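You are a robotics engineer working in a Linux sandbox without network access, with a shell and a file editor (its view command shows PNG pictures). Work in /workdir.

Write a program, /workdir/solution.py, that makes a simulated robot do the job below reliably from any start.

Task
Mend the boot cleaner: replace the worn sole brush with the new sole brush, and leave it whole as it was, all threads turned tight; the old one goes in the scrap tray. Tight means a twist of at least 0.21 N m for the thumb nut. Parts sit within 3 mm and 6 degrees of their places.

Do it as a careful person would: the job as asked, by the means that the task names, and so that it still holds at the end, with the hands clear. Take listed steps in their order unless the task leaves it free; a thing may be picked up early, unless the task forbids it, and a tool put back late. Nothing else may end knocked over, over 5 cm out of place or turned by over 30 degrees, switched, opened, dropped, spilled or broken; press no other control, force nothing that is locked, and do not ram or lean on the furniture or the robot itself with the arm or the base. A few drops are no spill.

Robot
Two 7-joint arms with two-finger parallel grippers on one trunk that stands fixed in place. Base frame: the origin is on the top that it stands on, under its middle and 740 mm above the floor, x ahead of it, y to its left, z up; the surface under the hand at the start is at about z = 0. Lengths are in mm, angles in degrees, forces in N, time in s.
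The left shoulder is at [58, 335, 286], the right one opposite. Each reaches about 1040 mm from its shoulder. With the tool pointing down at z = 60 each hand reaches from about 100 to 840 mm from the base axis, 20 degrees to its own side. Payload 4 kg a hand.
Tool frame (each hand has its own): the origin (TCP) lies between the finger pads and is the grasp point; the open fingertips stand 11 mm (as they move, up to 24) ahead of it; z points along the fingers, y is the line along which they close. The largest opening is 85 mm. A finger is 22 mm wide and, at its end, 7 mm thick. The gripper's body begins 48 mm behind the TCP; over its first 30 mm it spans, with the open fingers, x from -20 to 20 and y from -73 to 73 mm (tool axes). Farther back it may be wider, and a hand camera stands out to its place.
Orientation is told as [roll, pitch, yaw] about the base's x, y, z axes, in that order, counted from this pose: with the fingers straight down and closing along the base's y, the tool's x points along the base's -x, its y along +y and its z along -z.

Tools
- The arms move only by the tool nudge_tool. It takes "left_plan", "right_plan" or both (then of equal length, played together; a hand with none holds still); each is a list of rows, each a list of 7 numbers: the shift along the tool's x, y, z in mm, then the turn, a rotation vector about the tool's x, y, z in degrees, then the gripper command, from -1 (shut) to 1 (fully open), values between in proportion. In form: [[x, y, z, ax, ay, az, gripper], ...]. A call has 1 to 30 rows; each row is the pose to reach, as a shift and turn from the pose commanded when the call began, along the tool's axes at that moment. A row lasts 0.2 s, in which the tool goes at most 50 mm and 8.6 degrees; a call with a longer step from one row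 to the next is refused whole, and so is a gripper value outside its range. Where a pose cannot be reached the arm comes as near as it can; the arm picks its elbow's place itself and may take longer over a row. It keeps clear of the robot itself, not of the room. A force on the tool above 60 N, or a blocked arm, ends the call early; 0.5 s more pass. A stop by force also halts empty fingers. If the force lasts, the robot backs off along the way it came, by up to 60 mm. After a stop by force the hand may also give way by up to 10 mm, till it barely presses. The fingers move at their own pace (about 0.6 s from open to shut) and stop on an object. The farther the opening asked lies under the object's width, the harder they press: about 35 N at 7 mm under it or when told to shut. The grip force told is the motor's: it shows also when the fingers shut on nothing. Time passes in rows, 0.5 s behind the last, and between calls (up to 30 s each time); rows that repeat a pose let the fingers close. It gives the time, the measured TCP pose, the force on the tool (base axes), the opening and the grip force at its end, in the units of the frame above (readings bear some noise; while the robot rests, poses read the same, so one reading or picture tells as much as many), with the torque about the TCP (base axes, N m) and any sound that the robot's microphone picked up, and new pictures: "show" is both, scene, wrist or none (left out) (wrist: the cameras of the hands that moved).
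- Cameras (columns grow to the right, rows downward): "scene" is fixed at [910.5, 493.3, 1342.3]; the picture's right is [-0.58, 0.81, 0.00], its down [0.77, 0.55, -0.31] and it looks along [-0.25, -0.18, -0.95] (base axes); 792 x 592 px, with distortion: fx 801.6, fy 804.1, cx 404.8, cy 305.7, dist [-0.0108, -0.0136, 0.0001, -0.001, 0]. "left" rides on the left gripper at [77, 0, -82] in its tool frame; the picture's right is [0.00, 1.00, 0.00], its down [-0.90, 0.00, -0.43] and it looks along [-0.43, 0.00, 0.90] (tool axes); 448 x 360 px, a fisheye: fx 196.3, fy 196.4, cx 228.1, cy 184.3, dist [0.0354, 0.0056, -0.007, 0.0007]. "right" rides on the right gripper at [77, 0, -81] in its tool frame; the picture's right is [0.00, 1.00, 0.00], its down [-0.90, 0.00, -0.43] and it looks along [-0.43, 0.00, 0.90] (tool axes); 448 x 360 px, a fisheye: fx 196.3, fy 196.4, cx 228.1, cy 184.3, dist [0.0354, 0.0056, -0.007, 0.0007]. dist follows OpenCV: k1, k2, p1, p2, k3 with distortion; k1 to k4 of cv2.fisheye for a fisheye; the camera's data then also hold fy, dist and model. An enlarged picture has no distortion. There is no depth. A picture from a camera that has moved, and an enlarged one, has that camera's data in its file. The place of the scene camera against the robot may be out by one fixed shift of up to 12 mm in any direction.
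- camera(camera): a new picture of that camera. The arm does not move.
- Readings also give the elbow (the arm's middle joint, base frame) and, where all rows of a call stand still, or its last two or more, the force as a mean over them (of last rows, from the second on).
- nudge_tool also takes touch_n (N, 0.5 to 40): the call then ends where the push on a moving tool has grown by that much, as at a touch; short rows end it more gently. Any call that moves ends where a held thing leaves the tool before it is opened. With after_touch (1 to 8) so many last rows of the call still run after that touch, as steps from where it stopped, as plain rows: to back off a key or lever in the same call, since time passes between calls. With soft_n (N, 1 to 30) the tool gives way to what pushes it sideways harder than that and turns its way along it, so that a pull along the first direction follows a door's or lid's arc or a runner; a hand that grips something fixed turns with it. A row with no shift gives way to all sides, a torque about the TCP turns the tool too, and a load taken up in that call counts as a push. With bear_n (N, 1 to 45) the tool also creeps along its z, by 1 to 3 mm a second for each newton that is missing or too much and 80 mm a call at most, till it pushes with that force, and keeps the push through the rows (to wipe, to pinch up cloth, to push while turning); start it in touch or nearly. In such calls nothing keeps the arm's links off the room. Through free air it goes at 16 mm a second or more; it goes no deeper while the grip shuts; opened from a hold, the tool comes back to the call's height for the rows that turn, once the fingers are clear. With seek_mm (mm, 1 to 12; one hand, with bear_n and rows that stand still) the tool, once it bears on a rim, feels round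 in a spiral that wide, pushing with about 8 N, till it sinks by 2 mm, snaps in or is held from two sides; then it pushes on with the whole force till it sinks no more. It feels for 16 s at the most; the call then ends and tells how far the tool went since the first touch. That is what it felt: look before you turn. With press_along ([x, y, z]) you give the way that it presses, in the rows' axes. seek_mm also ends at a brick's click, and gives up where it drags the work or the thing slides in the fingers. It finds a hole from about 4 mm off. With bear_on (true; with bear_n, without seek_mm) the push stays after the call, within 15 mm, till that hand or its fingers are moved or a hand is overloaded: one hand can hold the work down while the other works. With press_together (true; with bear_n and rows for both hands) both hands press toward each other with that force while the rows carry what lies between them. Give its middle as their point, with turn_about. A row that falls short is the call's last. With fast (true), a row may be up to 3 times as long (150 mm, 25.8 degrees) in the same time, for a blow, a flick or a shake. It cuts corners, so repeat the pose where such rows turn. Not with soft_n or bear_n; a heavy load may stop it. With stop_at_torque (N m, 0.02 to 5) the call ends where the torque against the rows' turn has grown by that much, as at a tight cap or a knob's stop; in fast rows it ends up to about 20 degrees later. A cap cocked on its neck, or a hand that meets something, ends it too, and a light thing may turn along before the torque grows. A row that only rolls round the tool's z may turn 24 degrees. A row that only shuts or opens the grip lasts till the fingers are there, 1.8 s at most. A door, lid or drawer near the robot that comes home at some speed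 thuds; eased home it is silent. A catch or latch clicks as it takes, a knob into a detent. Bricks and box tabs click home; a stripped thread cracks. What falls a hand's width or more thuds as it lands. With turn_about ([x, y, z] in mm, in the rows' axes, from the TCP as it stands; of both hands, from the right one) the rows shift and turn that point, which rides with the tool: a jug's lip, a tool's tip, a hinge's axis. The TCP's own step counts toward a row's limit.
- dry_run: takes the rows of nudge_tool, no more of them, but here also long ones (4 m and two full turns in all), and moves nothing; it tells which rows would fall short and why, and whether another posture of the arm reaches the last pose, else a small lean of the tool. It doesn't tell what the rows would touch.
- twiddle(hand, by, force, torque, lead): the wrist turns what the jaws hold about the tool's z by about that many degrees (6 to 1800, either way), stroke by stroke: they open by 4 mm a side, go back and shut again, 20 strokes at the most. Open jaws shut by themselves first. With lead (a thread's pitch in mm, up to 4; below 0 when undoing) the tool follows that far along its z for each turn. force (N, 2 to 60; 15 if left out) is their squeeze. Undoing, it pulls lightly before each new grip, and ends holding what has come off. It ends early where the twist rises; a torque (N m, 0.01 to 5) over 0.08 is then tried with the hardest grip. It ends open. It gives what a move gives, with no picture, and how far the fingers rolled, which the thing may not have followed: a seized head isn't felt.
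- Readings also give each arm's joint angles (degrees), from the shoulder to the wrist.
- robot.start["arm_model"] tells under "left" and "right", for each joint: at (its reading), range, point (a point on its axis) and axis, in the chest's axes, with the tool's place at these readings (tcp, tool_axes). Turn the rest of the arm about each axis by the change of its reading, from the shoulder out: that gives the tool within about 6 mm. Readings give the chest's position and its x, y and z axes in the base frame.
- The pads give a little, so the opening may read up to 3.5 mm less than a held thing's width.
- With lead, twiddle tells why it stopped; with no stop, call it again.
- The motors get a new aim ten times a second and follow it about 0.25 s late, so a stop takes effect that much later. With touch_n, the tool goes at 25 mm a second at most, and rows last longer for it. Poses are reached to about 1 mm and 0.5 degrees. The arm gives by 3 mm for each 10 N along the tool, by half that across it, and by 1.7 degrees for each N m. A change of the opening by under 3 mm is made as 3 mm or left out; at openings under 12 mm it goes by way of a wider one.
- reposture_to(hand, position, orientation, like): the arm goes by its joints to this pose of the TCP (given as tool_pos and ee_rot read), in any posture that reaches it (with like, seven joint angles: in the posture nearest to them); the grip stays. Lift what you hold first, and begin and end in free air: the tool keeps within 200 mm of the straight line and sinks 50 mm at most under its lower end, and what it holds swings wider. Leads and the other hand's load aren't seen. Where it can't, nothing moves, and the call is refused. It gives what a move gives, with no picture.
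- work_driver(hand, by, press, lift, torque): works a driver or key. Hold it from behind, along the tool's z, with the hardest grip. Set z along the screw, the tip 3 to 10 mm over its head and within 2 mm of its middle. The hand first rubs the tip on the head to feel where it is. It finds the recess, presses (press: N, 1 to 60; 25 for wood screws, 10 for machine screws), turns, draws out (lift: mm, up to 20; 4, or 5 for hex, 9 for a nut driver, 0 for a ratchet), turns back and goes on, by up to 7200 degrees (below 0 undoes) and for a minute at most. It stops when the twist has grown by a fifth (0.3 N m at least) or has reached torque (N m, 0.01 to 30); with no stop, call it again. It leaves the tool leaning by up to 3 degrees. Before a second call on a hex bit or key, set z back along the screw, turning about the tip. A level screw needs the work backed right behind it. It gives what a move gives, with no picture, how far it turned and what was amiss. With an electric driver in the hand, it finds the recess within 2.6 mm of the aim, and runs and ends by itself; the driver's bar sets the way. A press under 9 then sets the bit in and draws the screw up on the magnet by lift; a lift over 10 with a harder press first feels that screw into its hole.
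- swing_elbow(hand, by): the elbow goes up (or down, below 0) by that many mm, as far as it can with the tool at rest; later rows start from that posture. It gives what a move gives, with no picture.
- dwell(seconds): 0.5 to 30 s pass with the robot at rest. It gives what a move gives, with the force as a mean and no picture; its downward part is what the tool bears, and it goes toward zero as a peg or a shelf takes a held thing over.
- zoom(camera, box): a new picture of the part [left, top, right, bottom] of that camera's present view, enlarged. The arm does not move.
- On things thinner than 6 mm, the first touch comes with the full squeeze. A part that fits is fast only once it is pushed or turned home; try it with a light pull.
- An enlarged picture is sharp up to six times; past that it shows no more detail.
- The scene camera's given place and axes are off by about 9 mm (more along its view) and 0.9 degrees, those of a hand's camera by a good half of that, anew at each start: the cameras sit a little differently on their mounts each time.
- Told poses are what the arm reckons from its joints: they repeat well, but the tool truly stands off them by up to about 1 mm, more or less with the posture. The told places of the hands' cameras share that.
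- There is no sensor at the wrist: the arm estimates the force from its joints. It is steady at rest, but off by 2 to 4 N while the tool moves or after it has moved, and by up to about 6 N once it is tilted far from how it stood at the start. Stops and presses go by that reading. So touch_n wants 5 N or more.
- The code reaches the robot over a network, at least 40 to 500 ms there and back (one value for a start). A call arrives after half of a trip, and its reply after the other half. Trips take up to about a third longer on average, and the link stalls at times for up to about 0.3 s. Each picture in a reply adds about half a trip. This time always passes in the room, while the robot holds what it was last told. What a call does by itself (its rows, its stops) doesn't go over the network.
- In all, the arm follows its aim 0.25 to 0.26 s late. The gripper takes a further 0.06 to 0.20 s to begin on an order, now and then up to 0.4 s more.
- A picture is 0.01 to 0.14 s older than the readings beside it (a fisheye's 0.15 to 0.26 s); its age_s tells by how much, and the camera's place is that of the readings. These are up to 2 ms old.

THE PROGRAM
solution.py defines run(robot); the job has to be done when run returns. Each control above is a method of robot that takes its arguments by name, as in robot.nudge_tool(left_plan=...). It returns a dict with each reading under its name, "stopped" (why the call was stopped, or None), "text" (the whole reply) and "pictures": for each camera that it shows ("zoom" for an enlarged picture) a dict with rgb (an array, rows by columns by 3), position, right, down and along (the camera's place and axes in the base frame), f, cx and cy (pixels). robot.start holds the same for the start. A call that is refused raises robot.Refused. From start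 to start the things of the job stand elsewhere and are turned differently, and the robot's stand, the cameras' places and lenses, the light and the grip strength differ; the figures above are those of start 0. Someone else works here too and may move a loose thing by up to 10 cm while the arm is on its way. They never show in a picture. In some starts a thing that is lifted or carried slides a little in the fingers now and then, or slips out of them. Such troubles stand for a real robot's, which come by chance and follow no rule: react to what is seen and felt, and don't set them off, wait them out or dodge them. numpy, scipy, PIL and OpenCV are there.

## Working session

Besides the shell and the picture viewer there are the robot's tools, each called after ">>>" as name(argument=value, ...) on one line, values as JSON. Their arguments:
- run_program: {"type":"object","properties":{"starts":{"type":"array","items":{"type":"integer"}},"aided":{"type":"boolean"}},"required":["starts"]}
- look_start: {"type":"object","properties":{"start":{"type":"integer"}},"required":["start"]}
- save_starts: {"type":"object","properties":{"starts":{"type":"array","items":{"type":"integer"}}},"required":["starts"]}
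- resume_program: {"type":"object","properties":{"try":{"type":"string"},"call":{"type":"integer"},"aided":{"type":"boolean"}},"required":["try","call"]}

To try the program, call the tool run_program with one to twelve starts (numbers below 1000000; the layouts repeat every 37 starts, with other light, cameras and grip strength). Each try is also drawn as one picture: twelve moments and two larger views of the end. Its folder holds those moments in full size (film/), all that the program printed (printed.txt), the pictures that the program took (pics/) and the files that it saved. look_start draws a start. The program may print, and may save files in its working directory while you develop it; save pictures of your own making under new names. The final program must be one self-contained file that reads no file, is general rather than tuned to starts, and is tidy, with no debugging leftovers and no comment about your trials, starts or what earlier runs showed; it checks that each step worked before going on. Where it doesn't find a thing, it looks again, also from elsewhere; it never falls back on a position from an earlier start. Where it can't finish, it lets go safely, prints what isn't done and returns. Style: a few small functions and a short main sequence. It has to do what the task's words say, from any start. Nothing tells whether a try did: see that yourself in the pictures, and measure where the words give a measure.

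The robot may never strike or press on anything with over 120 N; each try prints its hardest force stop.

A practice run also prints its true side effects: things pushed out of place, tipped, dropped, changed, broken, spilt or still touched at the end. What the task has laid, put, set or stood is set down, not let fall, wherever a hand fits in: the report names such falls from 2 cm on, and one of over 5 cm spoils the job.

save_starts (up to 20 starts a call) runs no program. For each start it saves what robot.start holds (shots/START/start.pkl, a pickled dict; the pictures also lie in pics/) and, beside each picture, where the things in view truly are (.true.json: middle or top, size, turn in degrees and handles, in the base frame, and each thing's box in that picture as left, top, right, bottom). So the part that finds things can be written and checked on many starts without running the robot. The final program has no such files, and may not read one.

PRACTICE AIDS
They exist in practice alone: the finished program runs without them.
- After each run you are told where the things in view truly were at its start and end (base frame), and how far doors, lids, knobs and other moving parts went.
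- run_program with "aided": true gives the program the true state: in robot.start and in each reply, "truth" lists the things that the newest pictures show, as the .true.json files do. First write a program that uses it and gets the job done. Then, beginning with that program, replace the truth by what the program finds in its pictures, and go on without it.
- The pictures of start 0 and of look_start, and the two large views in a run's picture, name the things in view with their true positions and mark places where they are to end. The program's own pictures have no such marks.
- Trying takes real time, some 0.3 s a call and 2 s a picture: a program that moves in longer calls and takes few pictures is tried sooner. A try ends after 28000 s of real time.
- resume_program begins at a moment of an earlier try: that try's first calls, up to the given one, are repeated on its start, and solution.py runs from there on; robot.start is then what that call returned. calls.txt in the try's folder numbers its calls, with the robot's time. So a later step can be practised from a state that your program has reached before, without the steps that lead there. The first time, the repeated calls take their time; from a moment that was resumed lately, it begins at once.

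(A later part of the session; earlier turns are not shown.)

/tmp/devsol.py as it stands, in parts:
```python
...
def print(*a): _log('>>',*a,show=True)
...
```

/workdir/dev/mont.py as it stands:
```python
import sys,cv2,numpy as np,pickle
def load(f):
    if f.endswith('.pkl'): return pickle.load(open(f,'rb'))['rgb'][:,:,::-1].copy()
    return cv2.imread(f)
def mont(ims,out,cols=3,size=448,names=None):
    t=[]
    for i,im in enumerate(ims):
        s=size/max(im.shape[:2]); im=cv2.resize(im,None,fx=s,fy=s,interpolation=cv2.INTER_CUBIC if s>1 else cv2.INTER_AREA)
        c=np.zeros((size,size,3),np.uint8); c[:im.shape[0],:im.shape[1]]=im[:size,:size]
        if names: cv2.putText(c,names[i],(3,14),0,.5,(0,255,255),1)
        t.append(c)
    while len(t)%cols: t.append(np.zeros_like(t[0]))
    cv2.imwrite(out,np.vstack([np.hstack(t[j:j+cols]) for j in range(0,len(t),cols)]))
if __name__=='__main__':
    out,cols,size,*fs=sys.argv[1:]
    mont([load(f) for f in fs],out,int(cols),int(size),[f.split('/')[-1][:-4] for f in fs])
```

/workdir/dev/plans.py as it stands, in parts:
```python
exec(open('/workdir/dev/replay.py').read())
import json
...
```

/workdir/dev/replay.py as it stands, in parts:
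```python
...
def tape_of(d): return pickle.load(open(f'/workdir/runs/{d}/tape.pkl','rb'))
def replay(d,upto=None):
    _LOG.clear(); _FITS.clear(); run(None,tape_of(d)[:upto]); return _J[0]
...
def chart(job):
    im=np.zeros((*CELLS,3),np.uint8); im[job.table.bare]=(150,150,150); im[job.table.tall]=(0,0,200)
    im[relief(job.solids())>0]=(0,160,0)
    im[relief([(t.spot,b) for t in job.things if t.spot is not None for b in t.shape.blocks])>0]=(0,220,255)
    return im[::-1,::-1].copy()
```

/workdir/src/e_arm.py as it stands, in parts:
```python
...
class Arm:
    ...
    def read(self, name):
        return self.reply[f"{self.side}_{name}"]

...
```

```bash
cd /workdir; cat src/f_job.py
```

```text
# ---------------------------------------------------------------- the job

GOOD_MATCH, SEATED, ATTEMPTS = 0.45, 2.0, 8
STROKE, STROKE_ROWS, TIGHT = 252.0, 18, 0.3


class Job:
    """What is known of the table and the things on it, and the steps of the work."""

    def __init__(self, robot):
        self.robot, self.table = robot, Table()
        self.arms, self.arm = [Arm(robot, side) for side in FEET], None
        self.base, self.tray = Thing("base", BASE), Thing("scrap tray", TRAY)
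        self.new = Thing("new sole brush", NEW_BRUSH, self.base, pose(z=14))
        self.worn = Thing("worn sole brush", WORN_BRUSH, self.base, pose(z=14), True)
        self.frame = Thing("keeper frame", FRAME, self.base, pose(z=30), True)
        ends = [pose(POST_X, yaw=180), pose(-POST_X)]
        self.sides = [Thing("side brush", SIDE_BRUSH, self.base, raised(end, 34), True) for end in ends]
        self.nuts = [Thing("thumb nut", NUT, self.base, raised(end, 109), True) for end in ends]
        self.things = [self.base, self.tray, self.new, self.worn, self.frame, *self.sides, *self.nuts]

    def solids(self, *but):
        """The room taken by the trunk and by the things that are not in a hand."""
        but += tuple(arm.load for arm in self.arms)
        return TRUNK + [solid for thing in self.things if thing not in but for solid in thing.solids]

    # ------------------------------------------------------------ moving about

    def use(self, arm):
        """Makes this the working arm and parks the other."""
        for other in self.arms:
            if other is not arm and not other.parked:
                self.arm = other
                other.follow([at_height(other.aim, max(other.aim[2, 3], min(TALL + 50, other.ceiling(other.aim))))])
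                other.park(True)
        self.arm = arm
        arm.park(False)
        if abs(arm.read("joint angles")[2]) > 70 and not arm.load:
            self.travel(arm.from_polar(480, 0, 420, 0))
            arm.unwind()

    def travel(self, goal):
        """Takes the hand to the goal, or as low over it as is safe, clear of all that is known."""
        arm = self.arm
        heights = self.table.heights(self.solids())
        points = underside(hand_blocks(arm.opening) + [CAMERA])
        if arm.load:
            points = np.r_[points, apply(arm.hold, underside(arm.load.shape.blocks))]
        path = arm.arc(goal)
        safe = [T[2, 3] + 15 - headroom(heights, apply(T, points)) for T in path]
        path = [at_height(T, min(max(T[2, 3], *safe), arm.ceiling(T))) for T in path]
        end = at_height(path[-1], min(max(goal[2, 3], safe[-1]), path[-1][2, 3]))
        arm.follow(path[:1] + path + path[-1:] + [end] * 3)
        arm.raise_elbow()

    # ------------------------------------------------------------ looking

    def view(self, thing, hand=None):
        """An enlarged view of the thing, from the hand pose if one is given."""
        if hand is not None:
            self.travel(self.arm.within_reach(hand))
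        return self.arm.view(apply(thing.pose, thing.shape.corners))

    def spot_in(self, views, thing):
        """Seeks the thing all over the table; tells whether it showed."""
        places = grid(span(450, slack_for(thing.shape)), span(680, slack_for(thing.shape)))
        places = places[relief(self.solids(thing))[cell_of(places + [530, 0])] == 0]
        T, score = max((search(view, thing.shape, pose(530), places) for view in views), key=lambda match: match[1])
        thing.pose = T if score > (0.25 if thing is self.base else 0.55) else None
        return thing.pose is not None

    def find(self, views, thing):
        """Seeks the thing in the views, then from lookouts of both hands."""
        lookouts = [(arm, azimuth) for arm in self.arms for azimuth in (-40, 0, 40)]
        while not self.spot_in(views, thing):
            if not lookouts:
                raise Unfinished(f"the {thing.name} is not to be seen")
            arm, azimuth = lookouts.pop(0)
            self.use(arm)
            self.travel(arm.from_polar(480, np.sign(arm.foot[1]) * min(azimuth, 10), 420, -2 * azimuth))
            views = [arm.view(), View(self.robot.camera(camera="scene")["pictures"]["scene"])]

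    def survey(self):
        """Finds the things, charts the table and reserves a spot for each part that will come off."""
        first = [View(picture) for picture in self.robot.start["pictures"].values()]
        self.find(first, self.base)
        arm, views = min(self.arms, key=lambda arm: abs(arm.polar(self.base.pose)[0] - 470)), []
        self.use(arm)
        for roll in np.sign(arm.polar(arm.aim)[3] or 1) * np.array([115, 0, -115]):
            self.travel(arm.within_reach(arm.rolled(at_height(self.base.pose, 400), roll)))
            views.append(arm.view())
        self.base.pose = search(views[1], BASE, self.base.pose, square(60, 14))[0]
        self.table.chart(views, self.solids())
        self.calibrate()
        for view in views:
            view.pose = view.told @ arm.mount
        for thing in (self.tray, self.new):
            if not self.spot_in(views, thing):
                self.find(first, thing)
        self.table.chart(views, self.solids())
        for part in (self.frame, *self.sides, *self.nuts):
            part.spot = self.free_spot(part, [[self.plan(part, None, [arm])[:2]] for arm in self.arms])

    def calibrate(self):
        """Learns how the working hand's camera sits from views of the base."""
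        arm, views = self.arm, []
        turn = np.sign(arm.polar(arm.aim)[3] or 1)
        for roll, x, y, z in ((115, 40, 0, 380), (115, 0, -50, 220), (0, 0, 50, 220), (-115, 70, 0, 220)):
            views.append(self.view(self.base, arm.rolled(at_height(self.base.pose, z), turn * roll) @ pose(x, y)))
        arm.mount, self.base.pose, error = calibrate(views, self.base.pose, self.solids(self.base))
        if error > 1:
            raise Unfinished("the views of the cleaner do not agree")
        arm.calibrated = True

    def take_up(self, arm):
        """Makes this the working arm, with its camera calibrated."""
        self.use(arm)
        if not arm.calibrated:
            self.calibrate()

    def fit(self, views, thing, freedom=FLAT):
        """Refines the thing's pose if it shows close to where it is expected; tells whether it does."""
        T, _ = best_match(views[0], thing.shape, thing.pose, square(8, 1.5), thing.shape.yaws(4, 2), 2)
        T, share = refine(views, thing.shape, T, freedom, self.solids(thing))
        if share > GOOD_MATCH:
            thing.pose = T
        return share > GOOD_MATCH

    def locate(self, thing, hand):
        """Measures the thing from the hand pose; seeks it farther off if it has moved."""
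        for reach, roll in ((0, 0), (130, 0), (130, 90), (220, -90), (300, 0)):
            if reach:
                before = thing.pose
                lookout = self.arm.rolled(raised(before, 140 + reach), roll) @ pose(60)
                self.travel(self.arm.within_reach(lookout))
                places = square(reach, slack_for(thing.shape))
                others = [other for other in self.things if other is thing or other.seated and thing is self.base]
                places = places[relief(self.solids(*others))[cell_of(places + before[:2, 3])] < before[2, 3] + 5]
                T = search(self.arm.view(), thing.shape, before, places)[0]
                thing.pose = min((T @ turn for turn in thing.shape.turns), key=lambda T: norm(step_between(before, T)[3:]))
                hand = pose(*(thing.pose - before)[:3, 3]) @ hand
            if self.fit([self.view(thing, hand)], thing):
                return
            if reach:
                thing.pose = before
        raise Unfinished(f"the {thing.name} is not to be found")

    def measure_hold(self):
        """Measures how the load sits in the fingers, where it may slide or pivot; tells whether it showed there."""
        arm, part = self.arm, self.arm.load
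        if part is self.worn:
            return True
        shape, others, view = part.shape, self.solids(), self.view(part)
        slides = grid(span(8, 1), span(9, 1.5) - 5) @ arm.aim[:3, [0, 2]].T
        pivots = [inv(arm.hold) @ pose(pitch=pitch) @ arm.hold for pitch in span(10, 2)]
        guesses = [(part.pose, LEVEL), (best_match(view, shape, levelled(part.pose), slides, [pose()], 1)[0], LEVEL),
                   (best_match(view, shape, part.pose, slides, pivots, 1)[0], HELD)]
        needed = GOOD_MATCH
        for guess, freedom in guesses:
            T, share = refine([view], shape, guess, freedom, others)
            if share > needed:
                arm.hold, needed = inv(arm.aim) @ T, share + 0.1
        return needed > GOOD_MATCH

    # ------------------------------------------------------------ planning

    def cost(self, arm, part, T, grip, heights):
        """How awkward it is to hold the part at T by this grip; infinite where the arm cannot."""
        hand, fingers = T @ grip, underside(hand_blocks(part.shape.width + 12) + [CAMERA])
        squeeze = max(0, -headroom(heights, apply(hand, fingers)))
        return 10 * squeeze + arm.strain(hand[:2, 3], hand[2, 3], yaw_of(hand), self.clear_height(part, T))

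    def plan(self, part, goal=None, arms=None):
        """The best arm, grip and turn of the goal for taking the part there; no arm if none reaches both."""
        heights = self.table.heights(self.solids(*(t for t in self.things if t is part or t is self.tray or t.seated)), 0)
        best, least = (None, None, None), np.inf
        for arm in arms or self.arms:
            for grip in part.shape.grips:
                start = self.cost(arm, part, levelled(part.pose), grip, heights)
                start += 60 * (arm is not self.arm) + norm(grip[:2, 3]) + 25 * (part.shape is SIDE_BRUSH) * (grip[0, 0] < 0)
                for turn in part.shape.turns if start < least else []:
                    total = start + (0 if goal is None else self.cost(arm, part, goal @ turn, grip, heights))
                    if total < least:
                        best, least = (arm, grip, turn), total
        return best

    def free_spot(self, part, teams):
        """A roomy place near the cleaner where all of one team, each an arm with its grip, can stand the part."""
        solids = self.solids(part)
        for other in self.things:
            for T in (other.spot, None if other.seated else other.pose):
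                if T is not None and other is not part and other.shape.width:
                    solids += [(T, box) for box in other.shape.blocks + [block(40, other.shape.width + 70, 0, 1)]]
        room, heights = self.table.room(solids), self.table.heights(solids)
        places = CORNER + CELL * np.argwhere(self.table.firm & (room > 20))[::2]
        shifts = np.c_[places, np.zeros(len(places))][:, None]
        hand = underside(hand_blocks(part.shape.width + 24) + [CAMERA], 25)
        best, most = None, -np.inf
        for turn, team in product([pose(yaw=yaw) for yaw in range(0, 360, 15)], teams):
            if any(arm is None for arm, _ in team):
                continue
            margin = room[cell_of(shifts + apply(turn, underside(part.shape.blocks)))].min(1)
            score = np.where(margin > 8, np.minimum(margin, 45), -np.inf)
            score -= 0.06 * norm(places - self.base.pose[:2, 3], axis=1)
            for arm, grip in team:
                H = turn @ grip
                score -= 0.2 * arm.strain(places + H[:2, 3], H[2, 3], yaw_of(H)) + 15 * (arm is not self.arm)
                score[headroom(heights, shifts + apply(H, hand)) < -1] = -np.inf
            if score.max(initial=most) > most:
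                best, most = pose(*places[score.argmax()]) @ turn, score.max()
        if best is None:
            raise Unfinished(f"there is no room to put the {part.name} down")
        return best

    # ------------------------------------------------------------ handling

    def clear_height(self, part, T):
        """How far a part at T has to rise to be free of the posts or the tray's rim."""
        if apart(T, self.base.pose) < POST_X + 20:
            return POST_TOP + 12 - T[2, 3]
        return 40 if apart(T, self.tray.pose) < 60 else 15

    def pick(self, part, grip):
        arm, shape = self.arm, part.shape
        arm.opening = min(shape.width + 24, 85)
        over = levelled(part.pose) @ grip
        self.locate(self.base if part.seated else part, raised(over, 130 if shape.length > 100 else 70))
        hand = levelled(part.pose) @ grip
        self.travel(raised(hand, 10))
        if arm.feel(hand):
            raise Setback(f"the fingers met something on their way to the {part.name}")
        arm.set_opening(shape.width - 12)
        if abs(arm.read("opening") - shape.width) > 4:
            raise Setback(f"the fingers missed the {part.name}")
        seated, rise = part.seated, self.clear_height(part, part.pose)
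        arm.load, arm.hold = part, inv(grip)
        if not seated and not self.measure_hold():
            arm.load = None
            raise Setback(f"the {part.name} is not held as planned")
        if arm.feel(raised(hand, 8), 7, pace=2) or arm.feel(raised(hand, rise), 12):
            arm.feel(hand, 12)
            arm.load, part.pose, part.seated = None, hand @ inv(grip), seated
            raise Setback(f"the {part.name} does not come free")

    def lower(self, hand, fitted):
        """Feels its way down to the hand pose, seeking the way in for a fitted part; gives the height that is left."""
        arm, floor = self.arm, hand[2, 3]
        for tries_left in (4, 3, 2, 1, 0) if fitted else (0,):
            if not (arm.aim[2, 3] > floor + 7 and arm.feel(at_height(arm.aim, floor + 7))):
                arm.feel(at_height(arm.aim, floor - 10), pace=1.5)
            gap = arm.pose[2, 3] - floor
            if gap < SEATED or not tries_left:
                return gap
            if arm.load.shape is SIDE_BRUSH and gap < 10:
                over_post = pose(*(arm.aim @ arm.hold - hand @ arm.hold)[:2, 3]) @ hand
                sways = [raised(over_post, z) @ pose(y=2 * (-1) ** i) for i, z in enumerate(np.arange(gap + 1.5, 0, -0.4))]
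                arm.follow(sways + [over_post], pace=1.5)
            else:
                arm.seek()

    def place(self, part, support, seat):
        """Lowers the load to its seat on the support (or on the table) and lets go once it rests there."""
        arm, fitted = self.arm, support is self.base
        goal = (support.pose if support else pose()) @ seat
        rise = self.clear_height(part, goal)
        self.travel(raised(levelled(goal @ inv(arm.hold)), rise if support else 30))
        if not self.measure_hold() and fitted:
            raise Setback(f"the {part.name} sits awry in the fingers")
        hand = goal @ inv(arm.hold)
        arm.follow([raised(hand, max(rise, arm.aim[2, 3] - hand[2, 3]))] * 2)
        gap = self.lower(hand, fitted)
        if not -6 < gap < (SEATED if fitted else 15 if support else 8):
            if not support:
                self.table.bare &= relief([(goal, box) for box in part.shape.blocks]) == 0
            arm.rise(max(rise - gap, 20))
            raise Setback(f"the {part.name} did not come down on its place")
        arm.let_go(part.shape)
        part.pose, part.seated = goal, fitted

    def retrieve(self, part):
        """Works out where a part that slipped has come to rest: back on its seat or on the table."""
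        fall, seat = levelled(part.pose), self.base.pose @ part.seat
        part.pose, part.seated = at_height(fall, 0), apart(fall, seat) < 6

    def persist(self, work, part):
        """Does a piece of work on the part, again after each setback."""
        for _ in range(ATTEMPTS):
            try:
                return work(part)
            except Setback as setback:
                print(f"{setback}; trying again")
                if not self.arm.load:
                    self.arm.let_go(part.shape)
                if isinstance(setback, Slip):
                    self.retrieve(part)
        raise Unfinished(f"the {part.name} could not be brought to its place")

    def move(self, part, support, seat):
        """Takes the part to its seat on the support (or on the table), by way of the table if no arm reaches both."""
        self.put_aside()
        goal = (support.pose if support else pose()) @ seat
        arm, grip, turn = self.plan(part, goal)
        if arm is None:
            self.hand_over(part, goal)
            arm, grip, turn = self.plan(part, goal)
        if arm is None:
            raise Unfinished(f"the {part.name} is out of reach")
        self.take_up(arm)
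        if support:
            self.locate(support, at_height(goal @ turn @ grip, 180))
        self.pick(part, grip)
        self.place(part, support, seat @ turn)

    def put_aside(self):
        """Stands on the table whatever the hand still holds."""
        if self.arm and (part := self.arm.load):
            self.place(part, None, self.free_spot(part, [[(self.arm, levelled(inv(self.arm.hold)))]]))

    def hand_over(self, part, goal):
        """Stands the part where the arm that reaches the goal can take it."""
        giver = self.plan(part)
        start, part.pose = (part.pose, part.seated), goal
        taker = self.plan(part)
        part.pose, part.seated = start
        if giver[0] is None or taker[0] is None:
            raise Unfinished(f"the {part.name} is out of reach")
        self.move(part, None, self.free_spot(part, [[giver[:2], (taker[0], giver[1])]]))

    def lay_down(self, part):
        """Stands the part on its spot, or on a new one if that has turned out to be taken."""
        if self.arm.load:
            self.put_aside()
        else:
            self.move(part, None, part.spot)

    def discard(self, part):
        self.move(part, self.tray, pose(z=4))
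        self.locate(self.tray, raised(self.arm.aim, 120))
        if apart(part.pose, self.tray.pose) > 25:
            part.pose = at_height(part.pose, 0)
            raise Setback(f"the {part.name} is not in the scrap tray")

    def put_in(self, part):
        self.move(part, self.base, part.seat)
        self.locate(self.base, at_height(self.arm.aim, max(self.arm.aim[2, 3] + 40, 180)))
        self.check_seat(part)

    def check_seat(self, part):
        seat, view = part.pose, self.view(part)
        T, share = refine([view], part.shape, seat, FLAT, self.solids(part))
        print("seat", part.name, step_between(seat, T), round(share, 2))

    def withdraw(self):
        """Sets down what the hand still holds and takes the hand clear."""
        arm = self.arm
        if arm and arm.load:
            part = arm.load
            try:
                self.put_aside()
            except Unfinished:
                arm.load = None
                arm.feel(at_height(arm.aim, 0))
                arm.let_go(part.shape)
        if arm:
            arm.rise(max(250 - arm.aim[2, 3], 0))

    # ------------------------------------------------------------ the nuts

    def reach_nut(self, nut, roll):
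        """Puts open fingers round the nut on its post, with the wrist rolled for a stroke."""
        arm = self.plan(nut)[0]
        if arm is None:
            raise Unfinished("a thumb nut is out of reach")
        self.take_up(arm)
        arm.opening = NUT.width + 14
        self.locate(self.base, arm.rolled(raised(nut.pose, 100), 0))
        hand = arm.rolled(nut.pose @ NUT.grips[0], roll)
        self.travel(raised(hand, 10))
        if arm.feel(hand):
            raise Setback("the fingers met something on their way to the thumb nut")

    def stroke(self, nut, turn, press=0.0):
        """Turns the nut by turn degrees, following its thread, and rolls the open hand back; tells whether it bound."""
        arm, start, rise = self.arm, self.arm.aim, PITCH * turn / 360
        share = np.linspace(0, 1, STROKE_ROWS + 1)
        rows = [(np.array([0, 0, rise * s - press * (s > 0), 0, 0, turn * s]), NUT.width - 12) for s in share]
        bound = arm.play(rows, **({"stop_at_torque": 0.6} if turn < 0 else {}))
        if abs(arm.read("opening") - NUT.width) > 4:
            raise Setback("the thumb nut is not between the fingers")
        if bound:
            arm.set_opening(NUT.width + 14)
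            return True
        arm.play([(np.array([0, 0, press * (s > 0), 0, 0, -turn * s]), NUT.width + 14) for s in share])
        arm.aim, nut.seat = raised(start, rise), raised(nut.seat, rise)
        return False

    def take_off(self, nut):
        """Undoes the nut and lays it on its spot."""
        if nut.seated:
            self.reach_nut(nut, -STROKE / 2)
            while nut.seat[2, 3] < THREAD_START + 0.5:
                self.stroke(nut, STROKE)
            nut.seat = at_height(nut.seat, THREAD_START)
            self.arm.let_go(NUT)
        self.lay_down(nut)

    def put_on(self, nut):
        """Sets the nut on its post and turns it tight."""
        if not nut.seated:
            self.put_in(nut)
        self.reach_nut(nut, STROKE / 2)
        while nut.seat[2, 3] > SHOULDER_TOP + 2 and not self.stroke(nut, -STROKE, press=1.0):
            pass
        arm = self.arm
        for _ in range(3):
            arm.reply = self.robot.twiddle(hand=arm.side, by=900, torque=TIGHT, lead=PITCH)
            arm.aim = arm.pose
            if "rose to the torque" in (arm.reply["stopped"] or ""):
                return arm.let_go(NUT)
        raise Setback("the thumb nut did not come tight")


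def run(robot):
    job = Job(robot)
    steps = [*((job.take_off, nut) for nut in job.nuts),
             *((job.lay_down, part) for part in (*job.sides, job.frame)),
             (job.discard, job.worn),
             *((job.put_in, part) for part in (job.new, job.frame, *job.sides[::-1])),
             *((job.put_on, nut) for nut in job.nuts[::-1])]
    try:
        job.survey()
        while steps:
            job.persist(*steps[0])
            steps.pop(0)
        print("The boot cleaner is mended.")
    except (Unfinished, robot.Refused) as reason:
        left = ", ".join(f"{work.__name__.replace('_', ' ')} the {part.name}" for work, part in steps)
        print(f"Stopped: {reason}. Not done: {left}.")
    try:
        job.withdraw()
    except (Unfinished, robot.Refused) as reason:
        print(f"The hand may not be clear: {reason}.")
```

```bash
cd /workdir; cat dev/build.py dev/hook.py; cat dev/why.sh dev/sec.sh dev/lg.sh; cat dev/events.py
```

```text
"""build.py [final] [stop=N] [at=N] [tape files...] [extra=file]"""
import sys,glob
src=''.join(open(f).read().rstrip('\n')+'\n\n' for f in sorted(glob.glob('/workdir/src/[a-z]_*.py'))).rstrip('\n')+'\n'
def dev(args=[]):
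    o=dict(a.split('=') for a in args if '=' in a)
    return src+f"\n_STOP={o.get('stop',99999)};_AT={o.get('at',0)};_TAPES={['/workdir/runs/'+a+'/tape.pkl' for a in args if '=' not in a]}\n"+(open(o['extra']).read() if 'extra' in o else '')+open('/workdir/dev/hook.py').read()
if __name__=='__main__':
    open('/workdir/solution.py','w').write(src if 'final' in sys.argv else dev(sys.argv[1:]))

# ======== development hooks ========
import pickle as _pk, os as _os, sys as _sys, time as _time, traceback as _tb, glob as _glob
np.set_printoptions(precision=1, suppress=True, linewidth=220)
_LOG=[]; _LIVE=[True]
def _log(*a,show=False):
    s=' '.join(map(str,a)); _LOG.append(s)
    if show and _LIVE[0]: _print(s)
_print=print
def print(*a): _log('>>',*a,show=True)
def _brief(T): return np.r_[T[:3,3],yaw_of(T),Rotation.from_matrix(T[:3,:3]).as_euler('xyz',degrees=True)[[1,0]]]
def _pack(r):
    r=dict(r); r['pictures']={k:{**p,'rgb':cv2.imencode('.png',p['rgb'])[1]} for k,p in (r.get('pictures') or {}).items()}; return r
def _unpack(r):
    r=dict(r); r['pictures']={k:{**p,'rgb':cv2.imdecode(p['rgb'],1)} for k,p in r['pictures'].items()}; return r
def _short(x):
    import re
    x=re.sub(r'stopped in row (\d+) \(\w+ hand\): ',r'STOP\1 ',x); x=re.sub('the force on the tool changed by as much as was asked.*','touch',x)
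    return x.replace('; the commanded pose is now the measured one','').replace(' tool went since the first touch','')[:400]
class _End(BaseException): pass
class _Robot:
    def __init__(s,robot,tape):
        s.robot,s.tape,s.rec=robot,tape,[]; s.Refused=robot.Refused if robot else RuntimeError
        s.start=_unpack(tape[0][2]) if tape else robot.start; s.rec.append(('start',{},_pack(s.start))); s.last=s.start; s.truth=[]
        _LIVE[0]=not tape
    def __getattr__(s,name):
        def f(**kw):
            n=len(s.rec)
            if n<len(s.tape):
                if s.tape[n][0]!=name: _log('TAPE MISMATCH',n,name,s.tape[n][0],show=True); raise _End()
                r=_unpack(s.tape[n][2]); s.rec.append(s.tape[n])
            else:
                if s.robot is None or n>_STOP: raise _End()
                _LIVE[0]=True
                r=getattr(s.robot,name)(**kw); s.rec.append((name,kw,_pack(r)))
            s.last=r if 'time' in r else s.last; s.truth=r.get('truth') or s.truth
            side=kw.get('hand') or ('left' if 'left_plan' in kw else 'right' if 'right_plan' in kw else None)
            if side:
                g=lambda k:np.array(r[f'{side}_{k}']); q=g('joint angles')
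                extra=[_short(x) for x in r['text'].split('\n') if not x.startswith(('left_','right_','chest','time')) and 'joints allow' not in x]
                opt={k:v for k,v in kw.items() if 'plan' not in k and k!='hand'}
                _log(f"  #{n} {side[0]} {name if name!='nudge_tool' else len(kw[side+'_plan'])} {opt or ''} t{r['time']} p{g('tool_pos')} r{g('ee_rot')} F{g('ft_force')} Tz{g('torque')[2]} o{g('opening')}/{g('grip_force')} q3,7 {q[2]:.0f},{q[6]:.0f}",extra or '')
            else: _log(f'  #{n} {name} {kw}')
            return r
        return f
_FITS=[]
def _wrap(cls,name,fmt):
    old=getattr(cls,name)
    def f(self,*a,**k):
        _log(f'{name}',fmt(self,*a,**k) if fmt else ''); return old(self,*a,**k)
    f.__name__=name; setattr(cls,name,f)
for _n in ('pick','place','move','take_off','put_on','retrieve','locate','hand_over','find'):
    if hasattr(Job,_n): _wrap(Job,_n,lambda s,*a,**k:' '.join(x.name for x in a if isinstance(x,Thing)))
_NAMES={id(v):k for k,v in list(globals().items()) if isinstance(v,Shape)}
_refine=refine
def refine(views,shape,T,freedom,solids,*a,**k):
    R,share=_refine(views,shape,T,freedom,solids,*a,**k); n=len(_R[0].rec)-1
    _FITS.append((n,views,shape,T,R,solids,share))
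    _log(f'    fit#{n} {_NAMES[id(shape)]} {_brief(R)} share {share:.2f}'); return R,share
_calibrate=calibrate
def calibrate(*a):
    m,T,e=_calibrate(*a); _log('    calib',np.round(step_between(np.eye(4),m),2).tolist(),_brief(T),f'{e:.2f}'); return m,T,e
_mh=Job.measure_hold
def _measure_hold(s,*a):
    h=s.arm.hold; r=_mh(s,*a); _log('    hold change',step_between(np.eye(4),s.arm.hold@inv(h)),'now',_brief(s.arm.hold)); return r
Job.measure_hold=_measure_hold
_lo=Job.lower
def _lower(s,hand,*a):
    r=_lo(s,hand,*a); _log('    lowered',s.arm.load.name,'off',step_between(hand,s.arm.pose)); return r
Job.lower=_lower
_R=[None]; _J=[None]; _init=Job.__init__
def _ji(s,r): _init(s,r); _J[0]=s
Job.__init__=_ji
_run=run
def run(robot,tape=None):
    if tape is None:
        tape=[]
        if robot.start['time']>0:
            for f in _TAPES:
                t=_pk.load(open(f,'rb'))
                k=[i for i,x in enumerate(t) if abs(x[2].get('time',0)-robot.start['time'])<.3 and np.allclose(x[2]['left_tool_pos']+x[2]['right_tool_pos'],robot.start['left_tool_pos']+robot.start['right_tool_pos'],atol=1.5)]
                if k: tape=t[:(_AT if _AT else k[0])+1]; break
            else: _print('no tape'); return
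    r=_R[0]=_Robot(robot,tape); t0=_time.process_time()
    try: _run(r)
    except _End: pass
    except Exception: _log(_tb.format_exc(),show=True)
    finally:
        _log(f'calls {len(r.rec)-1} time {r.last["time"]} cpu {_time.process_time()-t0:.0f}',show=True)
        if robot is not None:
            _pk.dump(r.rec,open('tape.pkl','wb')); open('log.txt','w').write('\n'.join(_LOG)+'\n')
#!/bin/bash
# why.sh run pattern before after [width]
grep -m1 -B$3 -A$4 "$2" /workdir/runs/$1/log.txt | grep -v "zoom" | sed -e "s/'touch_n': //; s/  */ /g; s/\[ /[/g; s/q3,7 /q/; s/'bear_n': 10, //" | cut -c1-${5:-250}
#!/bin/bash
# sec.sh run 'pattern' nth lines [width] : the log from the nth match on
n=$(grep -n "$2" /workdir/runs/$1/log.txt | sed -n "$3p" | cut -d: -f1)
tail -n +$n /workdir/runs/$1/log.txt | grep -v '^  #[0-9]* zoom' | head -$4 | sed -e "s/'touch_n': //; s/  */ /g; s/\[ /[/g; s/q3,7 /q/" | cut -c1-${5:-220}
#!/bin/bash
# lg.sh run from to : log lines between calls
awk -v a=$2 -v b=$3 '/^  #/{n=substr($1,2)+0} n>=a&&n<=b' /workdir/runs/$1/log.txt | grep -v '^  #[0-9]* zoom' | sed -e "s/'touch_n': //; s/The call was stopped//; s/  */ /g; s/\[ /[/g" | cut -c1-${4:-170}
"""events.py runs... : things that moved without being held, slides and losses"""
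import pickle,sys,numpy as np
from scipy.spatial.transform import Rotation as Ro
np.set_printoptions(precision=0,suppress=True,linewidth=200)
for d in sys.argv[1:]:
    t=pickle.load(open(f'{d}/tape.pkl','rb')); known={}; prev={}; last=None
    for n,(nm,kw,r) in enumerate(t):
        if 'time' not in r: continue
        hands={s:np.array(r[s+'_tool_pos']) for s in('left','right')}
        grip=lambda q,p:[s for s in hands if q[s+'_grip_force']>10 and np.linalg.norm(np.array(q[s+'_tool_pos'])-p)<60 and abs(q[s+'_opening']-x['size'][1])<4 and not (x['name']=='worn sole brush' and p[2]<30 and 0)]
        for x in r.get('truth') or []:
            p=np.array(x.get('centre') or x['top']); K=known.setdefault(x['name'],[]); twin=x['name'] in('thumb nut','side brush')
            v=np.r_[p,x.get('tilt',0)]
            same=[y for y in r['truth'] if y['name']==x['name']]
            i=same.index(x) if len(same)==(2 if twin else 1) else (int(np.argmin([np.linalg.norm(k[0]-v) for k in K])) if K else 0)
            while len(K)<=i: K.append((v,r))
            old,q=K[i]; K[i]=(v,r); g0,g1=grip(q,old[:3]),grip(r,p)
            if g0 and g1:
                loc=lambda q,v:np.r_[Ro.from_euler('xyz',q[g0[0]+'_ee_rot'],degrees=True).inv().apply(v[:3]-q[g0[0]+'_tool_pos']),v[3]]
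                if np.linalg.norm(loc(r,v)-loc(q,old))>2.6 and not (x['name']=='thumb nut' and len(kw.get(g0[0]+'_plan',[]))==19): print(d[-11:],n,'slide',x['name'],loc(q,old),loc(r,v),'z',round(p[2]),(r['stopped'] or '')[:60])
            elif np.linalg.norm(v-old)>(8 if x['name']=='thumb nut' and not g0 else 4): print(d[-11:],n,'LOST' if g0 else 'shifted' if g1 else 'MOVED',x['name'],old,v,'t',r['time'],(r['stopped'] or '')[:90])
```

```bash
cd /workdir; python3 dev/events.py runs/018*; dev/why.sh 018_start4 slipped 10 3; ls runs/018_start4 runs/018_start4/film
```

```text
018_start13 197 MOVED new sole brush [253. 225.  20.   0.] [310. 205.  20.   0.] t 522.1 
/018_start4 243 LOST side brush [327. 210.  53.   0.] [ 583.  132. -569.   50.] t 638.1 stopped in row 4 (right hand): the held thing left the tool; the commanded pose is now the
/018_start4 244 MOVED side brush [ 583.  132. -569.   50.] [ 912. -396. -711.   94.] t 639.2 
/018_start4 245 MOVED side brush [ 912. -396. -711.   94.] [ 914. -399. -715.   90.] t 641.1 
/018_start9 212 slide keeper frame [ -1.  -0. -13.   0.] [ -0.   0. -12.   3.] z 118 stopped in row 2 (right hand): the force on the tool changed
 #239 r 1 t633.8 p[320.8 199.2 65.9] r[0.3 0. -120.2] F[-0.5 0. 1.3] Tz-0.06 o50.4/44.6 q7,0 
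 fit#240 SIDE_BRUSH [319.8 201.5 2.4 60.1 0. 0. ] share 0.97
 fit#240 SIDE_BRUSH [319.8 201.5 2.4 60.1 0. 0. ] share 0.97
 fit#240 SIDE_BRUSH [318.6 198.9 1.3 60. 1.6 0. ] share 1.00
 hold change [-1.4 -1.6 2.3 -0. 0. -0.1] now [-1.4 -1.6 -63.7 179.9 0. 0. ]
 #241 r 4 {7} t635.7 p[320.1 198.6 73.8] r[0.3 0. -120.2] F[-1.1 -0.4 -1.6] Tz-0.19 o50.4/44.9 q7,-0 
 #242 r 1 {12} t636.7 p[320.2 198.8 81.2] r[0.3 0. -120.2] F[-0.7 -1. 0.1] Tz-0.12 o50.4/45.0 q7,-0 
place side brush base
 #243 r 17 t638.1 p[319.7 199.1 202.5] r[0.3 0.1 -120.2] F[0.1 -0.4 -0.4] Tz-0.16 o38.5/0.0 q7,-1 ['STOP4 the held thing left the tool']
>> the side brush slipped from the fingers; trying again
 #244 r 1 t639.2 p[319.7 199.2 202.4] r[0.3 0. -120.2] F[-0.1 -0.5 -0.3] Tz-0.15 o68.2/0.0 q7,-1 ['heard: thud, thud']
 #245 r 1 {15} t641.1 p[319.2 198.9 232.8] r[0.3 0. -120.2] F[0.2 -0.3 -0.7] Tz-0.26 o68.2/0.1 q6,-2 
retrieve side brush
runs/018_start4:
calls.txt
film
film.png
log.txt
pics
printed.txt
solution.py
tape.pkl

runs/018_start4/film:
00_0s.png
01_27s.png
02_63s.png
03_92s.png
04_127s.png
05_168s.png
06_229s.png
07_290s.png
08_364s.png
09_450s.png
10_569s.png
11_689s.png
```

View /workdir/runs/018_start4/film/10_569s.png

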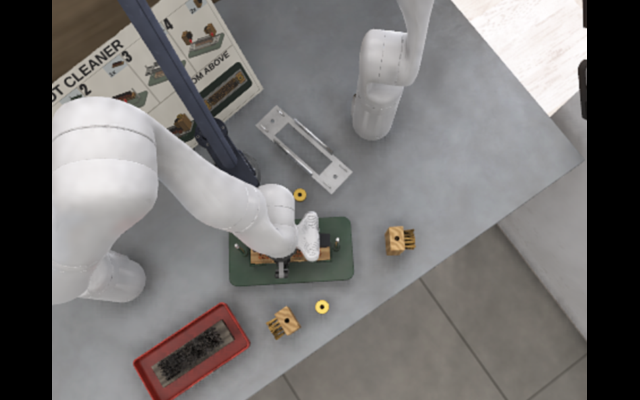

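```bash
cd /workdir; cat dev/replay.py; python3 dev/events.py runs/01[5-7]* runs/011* | grep -v "shifted" | cut -c1-200; cat runs/018_start4/printed.txt
```

```text
"""exec me; replay(run_dir) runs the present source on a recorded tape."""
import sys,pickle,glob,time
sys.path.insert(0,'/workdir/dev')
from mont import mont
import build
open('/tmp/devsol.py','w').write(build.dev())
exec(compile(build.dev(),'/tmp/devsol.py','exec'))
def tape_of(d): return pickle.load(open(f'/workdir/runs/{d}/tape.pkl','rb'))
def replay(d,upto=None):
    _LOG.clear(); _FITS.clear(); run(None,tape_of(d)[:upto]); return _J[0]
def draw(view,items,solids=[],k=1.5):
    im=cv2.resize(view.lens['rgb'][:,:,::-1].copy(),None,fx=k,fy=k,interpolation=cv2.INTER_CUBIC)
    for shape,T in items:
        for o in shape.outlines:
            P=apply(T,o.silhouette(apply(inv(T),view.pose[:3,3]))); h=hidden(view.pose[:3,3],P,solids+view.solids+[(T,b) for b in shape.blocks])
            for u,hh in zip(view.project(P),h):
                if np.abs(u).max()<5000: cv2.circle(im,tuple(np.round(((u+.5)*k-.5)*16).astype(int)),20,(255,120,0) if hh else (255,0,255),-1,cv2.LINE_AA,4)
    return im
def show_fits(sel,out='/tmp/m.png',cols=4,size=448):
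    ims,names=[],[]
    for n,views,shape,T,R,solids,share in _FITS:
        if sel(n,_NAMES[id(shape)]):
            for v in views: ims.append(draw(v,[(shape,R)],solids)); names.append(f'#{n} {_NAMES[id(shape)]} {share:.2f}')
    mont(ims,out,cols,size,names)
def chart(job):
    im=np.zeros((*CELLS,3),np.uint8); im[job.table.bare]=(150,150,150); im[job.table.tall]=(0,0,200)
    im[relief(job.solids())>0]=(0,160,0)
    im[relief([(t.spot,b) for t in job.things if t.spot is not None for b in t.shape.blocks])>0]=(0,220,255)
    return im[::-1,::-1].copy()
/015_start0 187 MOVED new sole brush [220. 238.  20.   0.] [164. 186.  20.   0.] t 536.5 
015_start18 230 slide keeper frame [  1.   0. -13.   0.] [  1.   0. -17.   0.] z 145 
/015_start2 132 slide side brush [ 11.   0. -29.   0.] [ 10.   0. -30.   3.] z 126 
/015_start2 134 slide side brush [ 10.   0. -30.   3.] [ 11.   0. -31.   0.] z 126 
/015_start2 202 slide new sole brush [-14.   1.  -4.   2.] [-14.   1.  -2.   0.] z 34 
016_start37 58 LOST thumb nut [575. 252. 142.   0.] [401. 121.   8.   0.] t 200.3 stopped in row 10 (left hand): the held thing left the tool; the commanded pose is now the
016_start37 158 slide keeper frame [  1.   1. -13.   0.] [  1.   0. -19.   0.] z 95 
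016_start37 172 slide worn sole brush [-15.   1.  -6.   0.] [-15.   1. -10.   4.] z 106 
016_start37 185 slide worn sole brush [-15.   2.  -9.   3.] [-15.   1.  -8.   0.] z 24 stopped in row 8 (left hand): the force on the tool changed 
/016_start9 209 slide keeper frame [  0.   0. -13.   0.] [  0.   0. -13.   3.] z 118 stopped in row 2 (right hand): the force on the tool changed
/016_start9 210 slide keeper frame [  0.   0. -13.   3.] [ -0.  -0. -13.   0.] z 42 stopped in row 2 (right hand): it sank and bears again, or i
017_start10 194 MOVED new sole brush [295. 397.  20.   0.] [316. 350.  20.   0.] t 575.3 
017_start10 253 slide side brush [ 13.   1. -28.   0.] [ 11.  -0. -31.   4.] z 143 
017_start10 260 slide side brush [ 11.  -1. -31.   4.] [ 11.  -0. -31.   1.] z 175 
017_start17 199 MOVED new sole brush [257.  79.  20.   0.] [345.  57.  20.   0.] t 540.2 
017_start59 218 slide keeper frame [  0.  -0. -13.   0.] [ -0.   0. -17.   0.] z 152 
017_start59 260 slide side brush [ 11.  -1. -29.   0.] [ 10.  -1. -44.   8.] z 38 
017_start59 267 slide side brush [ 10.  -1. -45.   8.] [ 10.  -1. -44.   1.] z 173 
/017_start7 226 slide keeper frame [ -0.  -0. -13.   0.] [  0.  -1. -13.   4.] z 55 
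/017_start7 280 LOST side brush [581. -14. 186.   1.] [592. -34.  25.  90.] t 711.0 stopped in row 5 (right hand): the held thing left the tool; the commanded pose is now the
/017_start9 209 slide keeper frame [ -1.  -1. -13.   0.] [ -0.  -1. -13.   6.] z 111 stopped in row 2 (right hand): the force on the tool changed
/017_start9 210 slide keeper frame [ -0.  -1. -13.   6.] [ -1.  -0. -12.   0.] z 42 stopped in row 2 (right hand): it sank and bears again, or i
/011_start0 58 MOVED boot cleaner base [478. 274.  62.   0.] [532. 287.  62.   0.] t 162.5 stopped in row 11 (left hand): the held thing left the tool; the commanded pose is now the
/011_start0 58 MOVED keeper frame [478. 274.  42.   0.] [532. 287.  42.   0.] t 162.5 stopped in row 11 (left hand): the held thing left the tool; the commanded pose is now the
/011_start0 58 MOVED side brush [562. 251.  72.   0.] [619. 280.  72.   0.] t 162.5 stopped in row 11 (left hand): the held thing left the tool; the commanded pose is now the
/011_start0 58 MOVED side brush [392. 297.  71.   0.] [444. 293.  71.   0.] t 162.5 stopped in row 11 (left hand): the held thing left the tool; the commanded pose is now the
/011_start0 58 LOST thumb nut [574. 249. 121.   0.] [632. 280. 121.   0.] t 162.5 stopped in row 11 (left hand): the held thing left the tool; the commanded pose is now the
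/011_start0 58 MOVED thumb nut [381. 300. 117.   0.] [432. 294. 117.   0.] t 162.5 stopped in row 11 (left hand): the held thing left the tool; the commanded pose is now the
/011_start0 58 MOVED worn sole brush [478. 274.  34.   0.] [532. 287.  34.   0.] t 162.5 stopped in row 11 (left hand): the held thing left the tool; the commanded pose is now the
>> seat new sole brush [-0.2  0.7  0.   0.   0.  -0.2] 0.5
>> seat keeper frame [0.1 1.1 0.  0.  0.  0. ] 0.93
>> the side brush slipped from the fingers; trying again
>> Stopped: the side brush is not to be found. Not done: put in the side brush, put in the side brush, put on the thumb nut, put on the thumb nut.
calls 266 time 689.3 cpu 18
```

```bash
cd /workdir; cp -r src /tmp/src_v4; cat > /tmp/t1.py <<'E'
exec(open('/workdir/dev/replay.py').read())
ims=[];names=[]
for d in ['018_start4','018_start7','018_start8','018_start9','018_start13','018_start16','015_start0','015_start2']:
    j=replay(d,40); im=chart(j); im[(j.table.bare&~j.table.firm)[::-1,::-1]]=(90,90,90); ims.append(im); names.append(d)
mont(ims,'/tmp/m.png',4,400,names)
m=tape_of('018_start4')[0][2]['arm_model']['left']
print([ (k,type(v)) for k,v in m.items()])
for q in m['joints']: print(q)
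E
python3 /tmp/t1.py 2>&1 | tail -12 | cut -c1-200
```

```text
Traceback (most recent call last):
  File "/tmp/t1.py", line 8, in <module>
    for q in m['joints']: print(q)
             ~^^^^^^^^^^
KeyError: 'joints'
```

View /tmp/m.png

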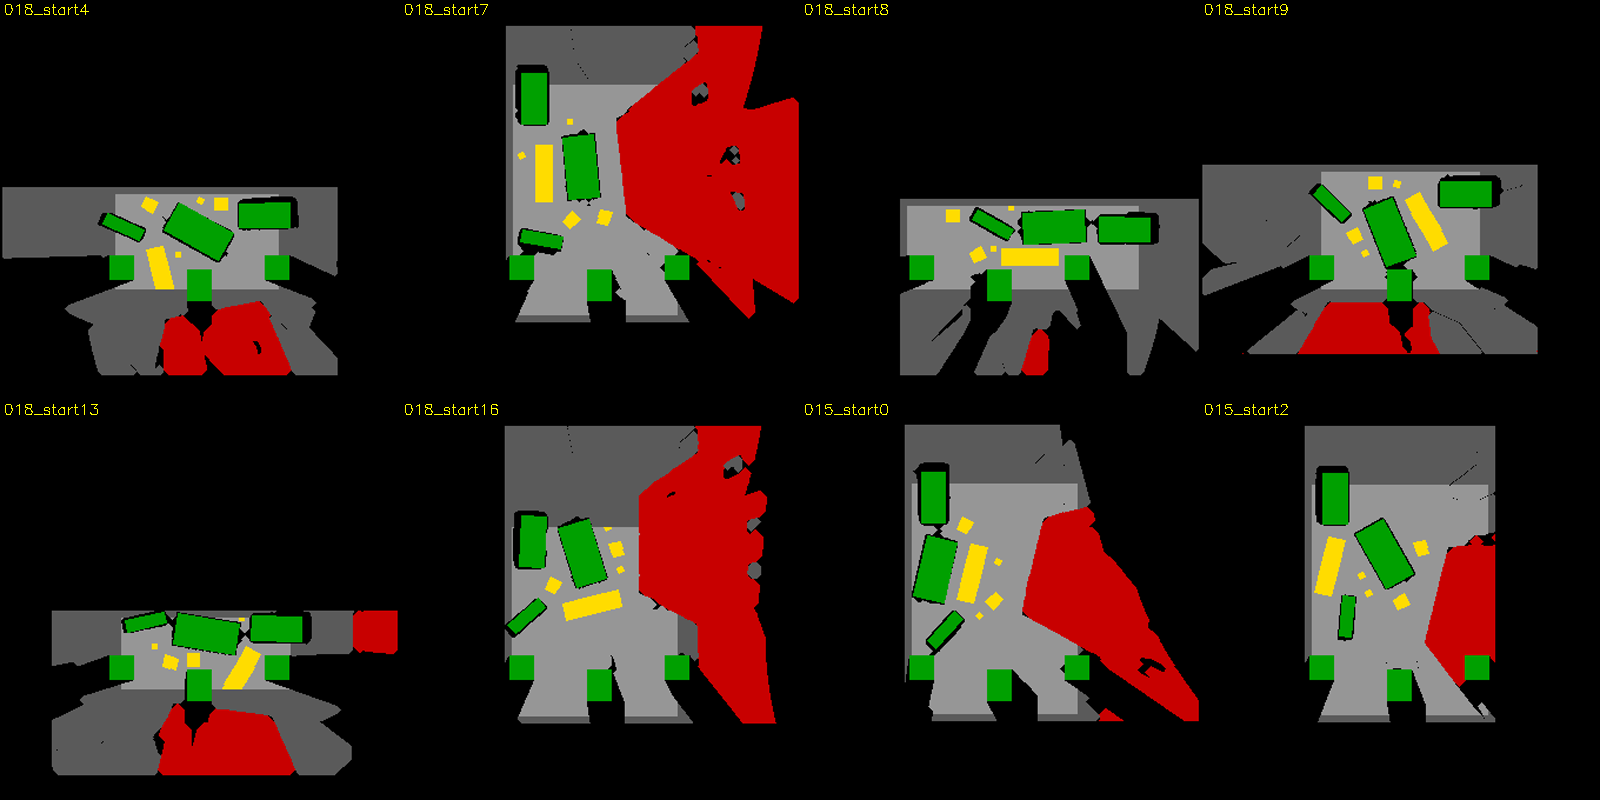

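```bash
cd /workdir; cat > /tmp/t1.py <<'E'
exec(open('/workdir/dev/replay.py').read())
m=tape_of('018_start4')[0][2]['arm_model']['left']
for k,v in m.items(): print(k,v)
t=tape_of('017_start7'); 
for n in (278,279,280,281): print(n,t[n][0],[x for x in t[n][2].get('truth',[]) if x['name']=='side brush'])
E
python3 /tmp/t1.py 2>&1 | tail -12 | cut -c1-1100; ls runs/017_start7/pics | tail -12; cat dev/plans.py
```

```text
>> at [23.53, -1.62, -4.18, 93.27, -0.12, 88.32, 152.29]
>> range [[-175.0, 175.0], [-126.0, 126.0], [-175.0, 175.0], [2.0, 145.0], [-175.0, 175.0], [-117.0, 117.0], [-175.0, 175.0]]
>> point [[60.0, 330.0, -128.3], [62.1, 334.9, 0.0], [59.2, 343.1, 210.3], [50.8, 339.9, 420.6], [232.3, 237.3, 414.6], [326.0, 188.0, 411.5], [326.0, 187.8, 244.1]]
>> axis [[0.0, 0.0, -1.0], [0.3993, 0.9168, 0.0], [-0.0259, 0.0113, 0.9996], [0.4651, 0.8853, 0.0021], [0.8849, -0.4648, -0.0289], [0.465, 0.8853, 0.0], [0.0004, -0.0002, -1.0]]
>> slides [False, False, False, False, False, False, False]
>> tcp [326.0, 187.7, 102.0]
>> tool_axes [[-1.0, -0.0001, -0.0004], [-0.0001, 1.0, -0.0002], [0.0004, -0.0002, -1.0]]
>> 278 nudge_tool [{'name': 'side brush', 'centre': [581.0, -14.0, 186.0], 'size': [54.0, 50.0, 75.0], 'yaw': -175.0, 'tilt': 1, 'foot_top_z': [148.0, 224.0]}, {'name': 'side brush', 'centre': [400.0, 71.0, 72.0], 'size': [54.0, 50.0, 75.0], 'yaw': 7.0, 'tilt': 0, 'foot_top_z': [34.0, 109.0]}]
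>> 279 zoom [{'name': 'side brush', 'centre': [581.0, -14.0, 186.0], 'size': [54.0, 50.0, 75.0], 'yaw': -175.0, 'tilt': 1, 'foot_top_z': [148.0, 224.0]}, {'name': 'side brush', 'centre': [400.0, 71.0, 72.0], 'size': [54.0, 50.0, 75.0], 'yaw': 7.0, 'tilt': 0, 'foot_top_z': [34.0, 109.0]}]
>> 280 nudge_tool [{'name': 'side brush', 'centre': [592.0, -34.0, 25.0], 'size': [54.0, 50.0, 75.0], 'yaw': -168.0, 'tilt': 90, 'foot_top_z': [0.0, 50.0]}, {'name': 'side brush', 'centre': [400.0, 71.0, 72.0], 'size': [54.0, 50.0, 75.0], 'yaw': 7.0, 'tilt': 0, 'foot_top_z': [34.0, 109.0]}]
>> 281 nudge_tool [{'name': 'side brush', 'centre': [592.0, -34.0, 25.0], 'size': [54.0, 50.0, 75.0], 'yaw': -168.0, 'tilt': 90, 'foot_top_z': [0.0, 50.0]}, {'name': 'side brush', 'centre': [400.0, 71.0, 72.0], 'size': [54.0, 50.0, 75.0], 'yaw': 7.0, 'tilt': 0, 'foot_top_z': [34.0, 109.0]}]
336_right.json
336_right.png
339_zoom.json
339_zoom.png
341_right.json
341_right.png
343_zoom.json
343_zoom.png
345_right.json
345_right.png
348_zoom.json
348_zoom.png
exec(open('/workdir/dev/replay.py').read())
import json
print=_print
class R: pass
for i in range(27):
    t=json.load(open(glob.glob(f'/workdir/shots/{i}/pics/*scene*.true.json')[0])); t=t if isinstance(t,list) else t.get('things') or list(t.values())[0]
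    d={x['name']:x for x in t}; f=lambda x:pose(*(x.get('centre') or x.get('top'))[:2],0,x['yaw'])
    r=R(); r.start=pickle.load(open(f'/workdir/shots/{i}/start.pkl','rb')); j=Job(r); j.table.tall[:]=False
    j.base.pose=f(d['boot cleaner base']); j.new.pose=f(d['new sole brush']); j.tray.pose=f(d.get('scrap') or d['scrap tray'])
    a=lambda p:(p[0].side[0] if p[0] else '-')
    print(i,''.join(a(j.plan(p)) for p in (*j.nuts,*j.sides,j.frame,j.worn,j.new)),'worn',a(j.plan(j.worn,j.tray.pose@pose(z=4))),'new',a(j.plan(j.new,j.base.pose@pose(z=14))),end=' ')
    j.worn.pose=j.tray.pose@pose(z=4); print('tray',a(j.plan(j.worn)),end=' | ' if i%3<2 else '\n')
```

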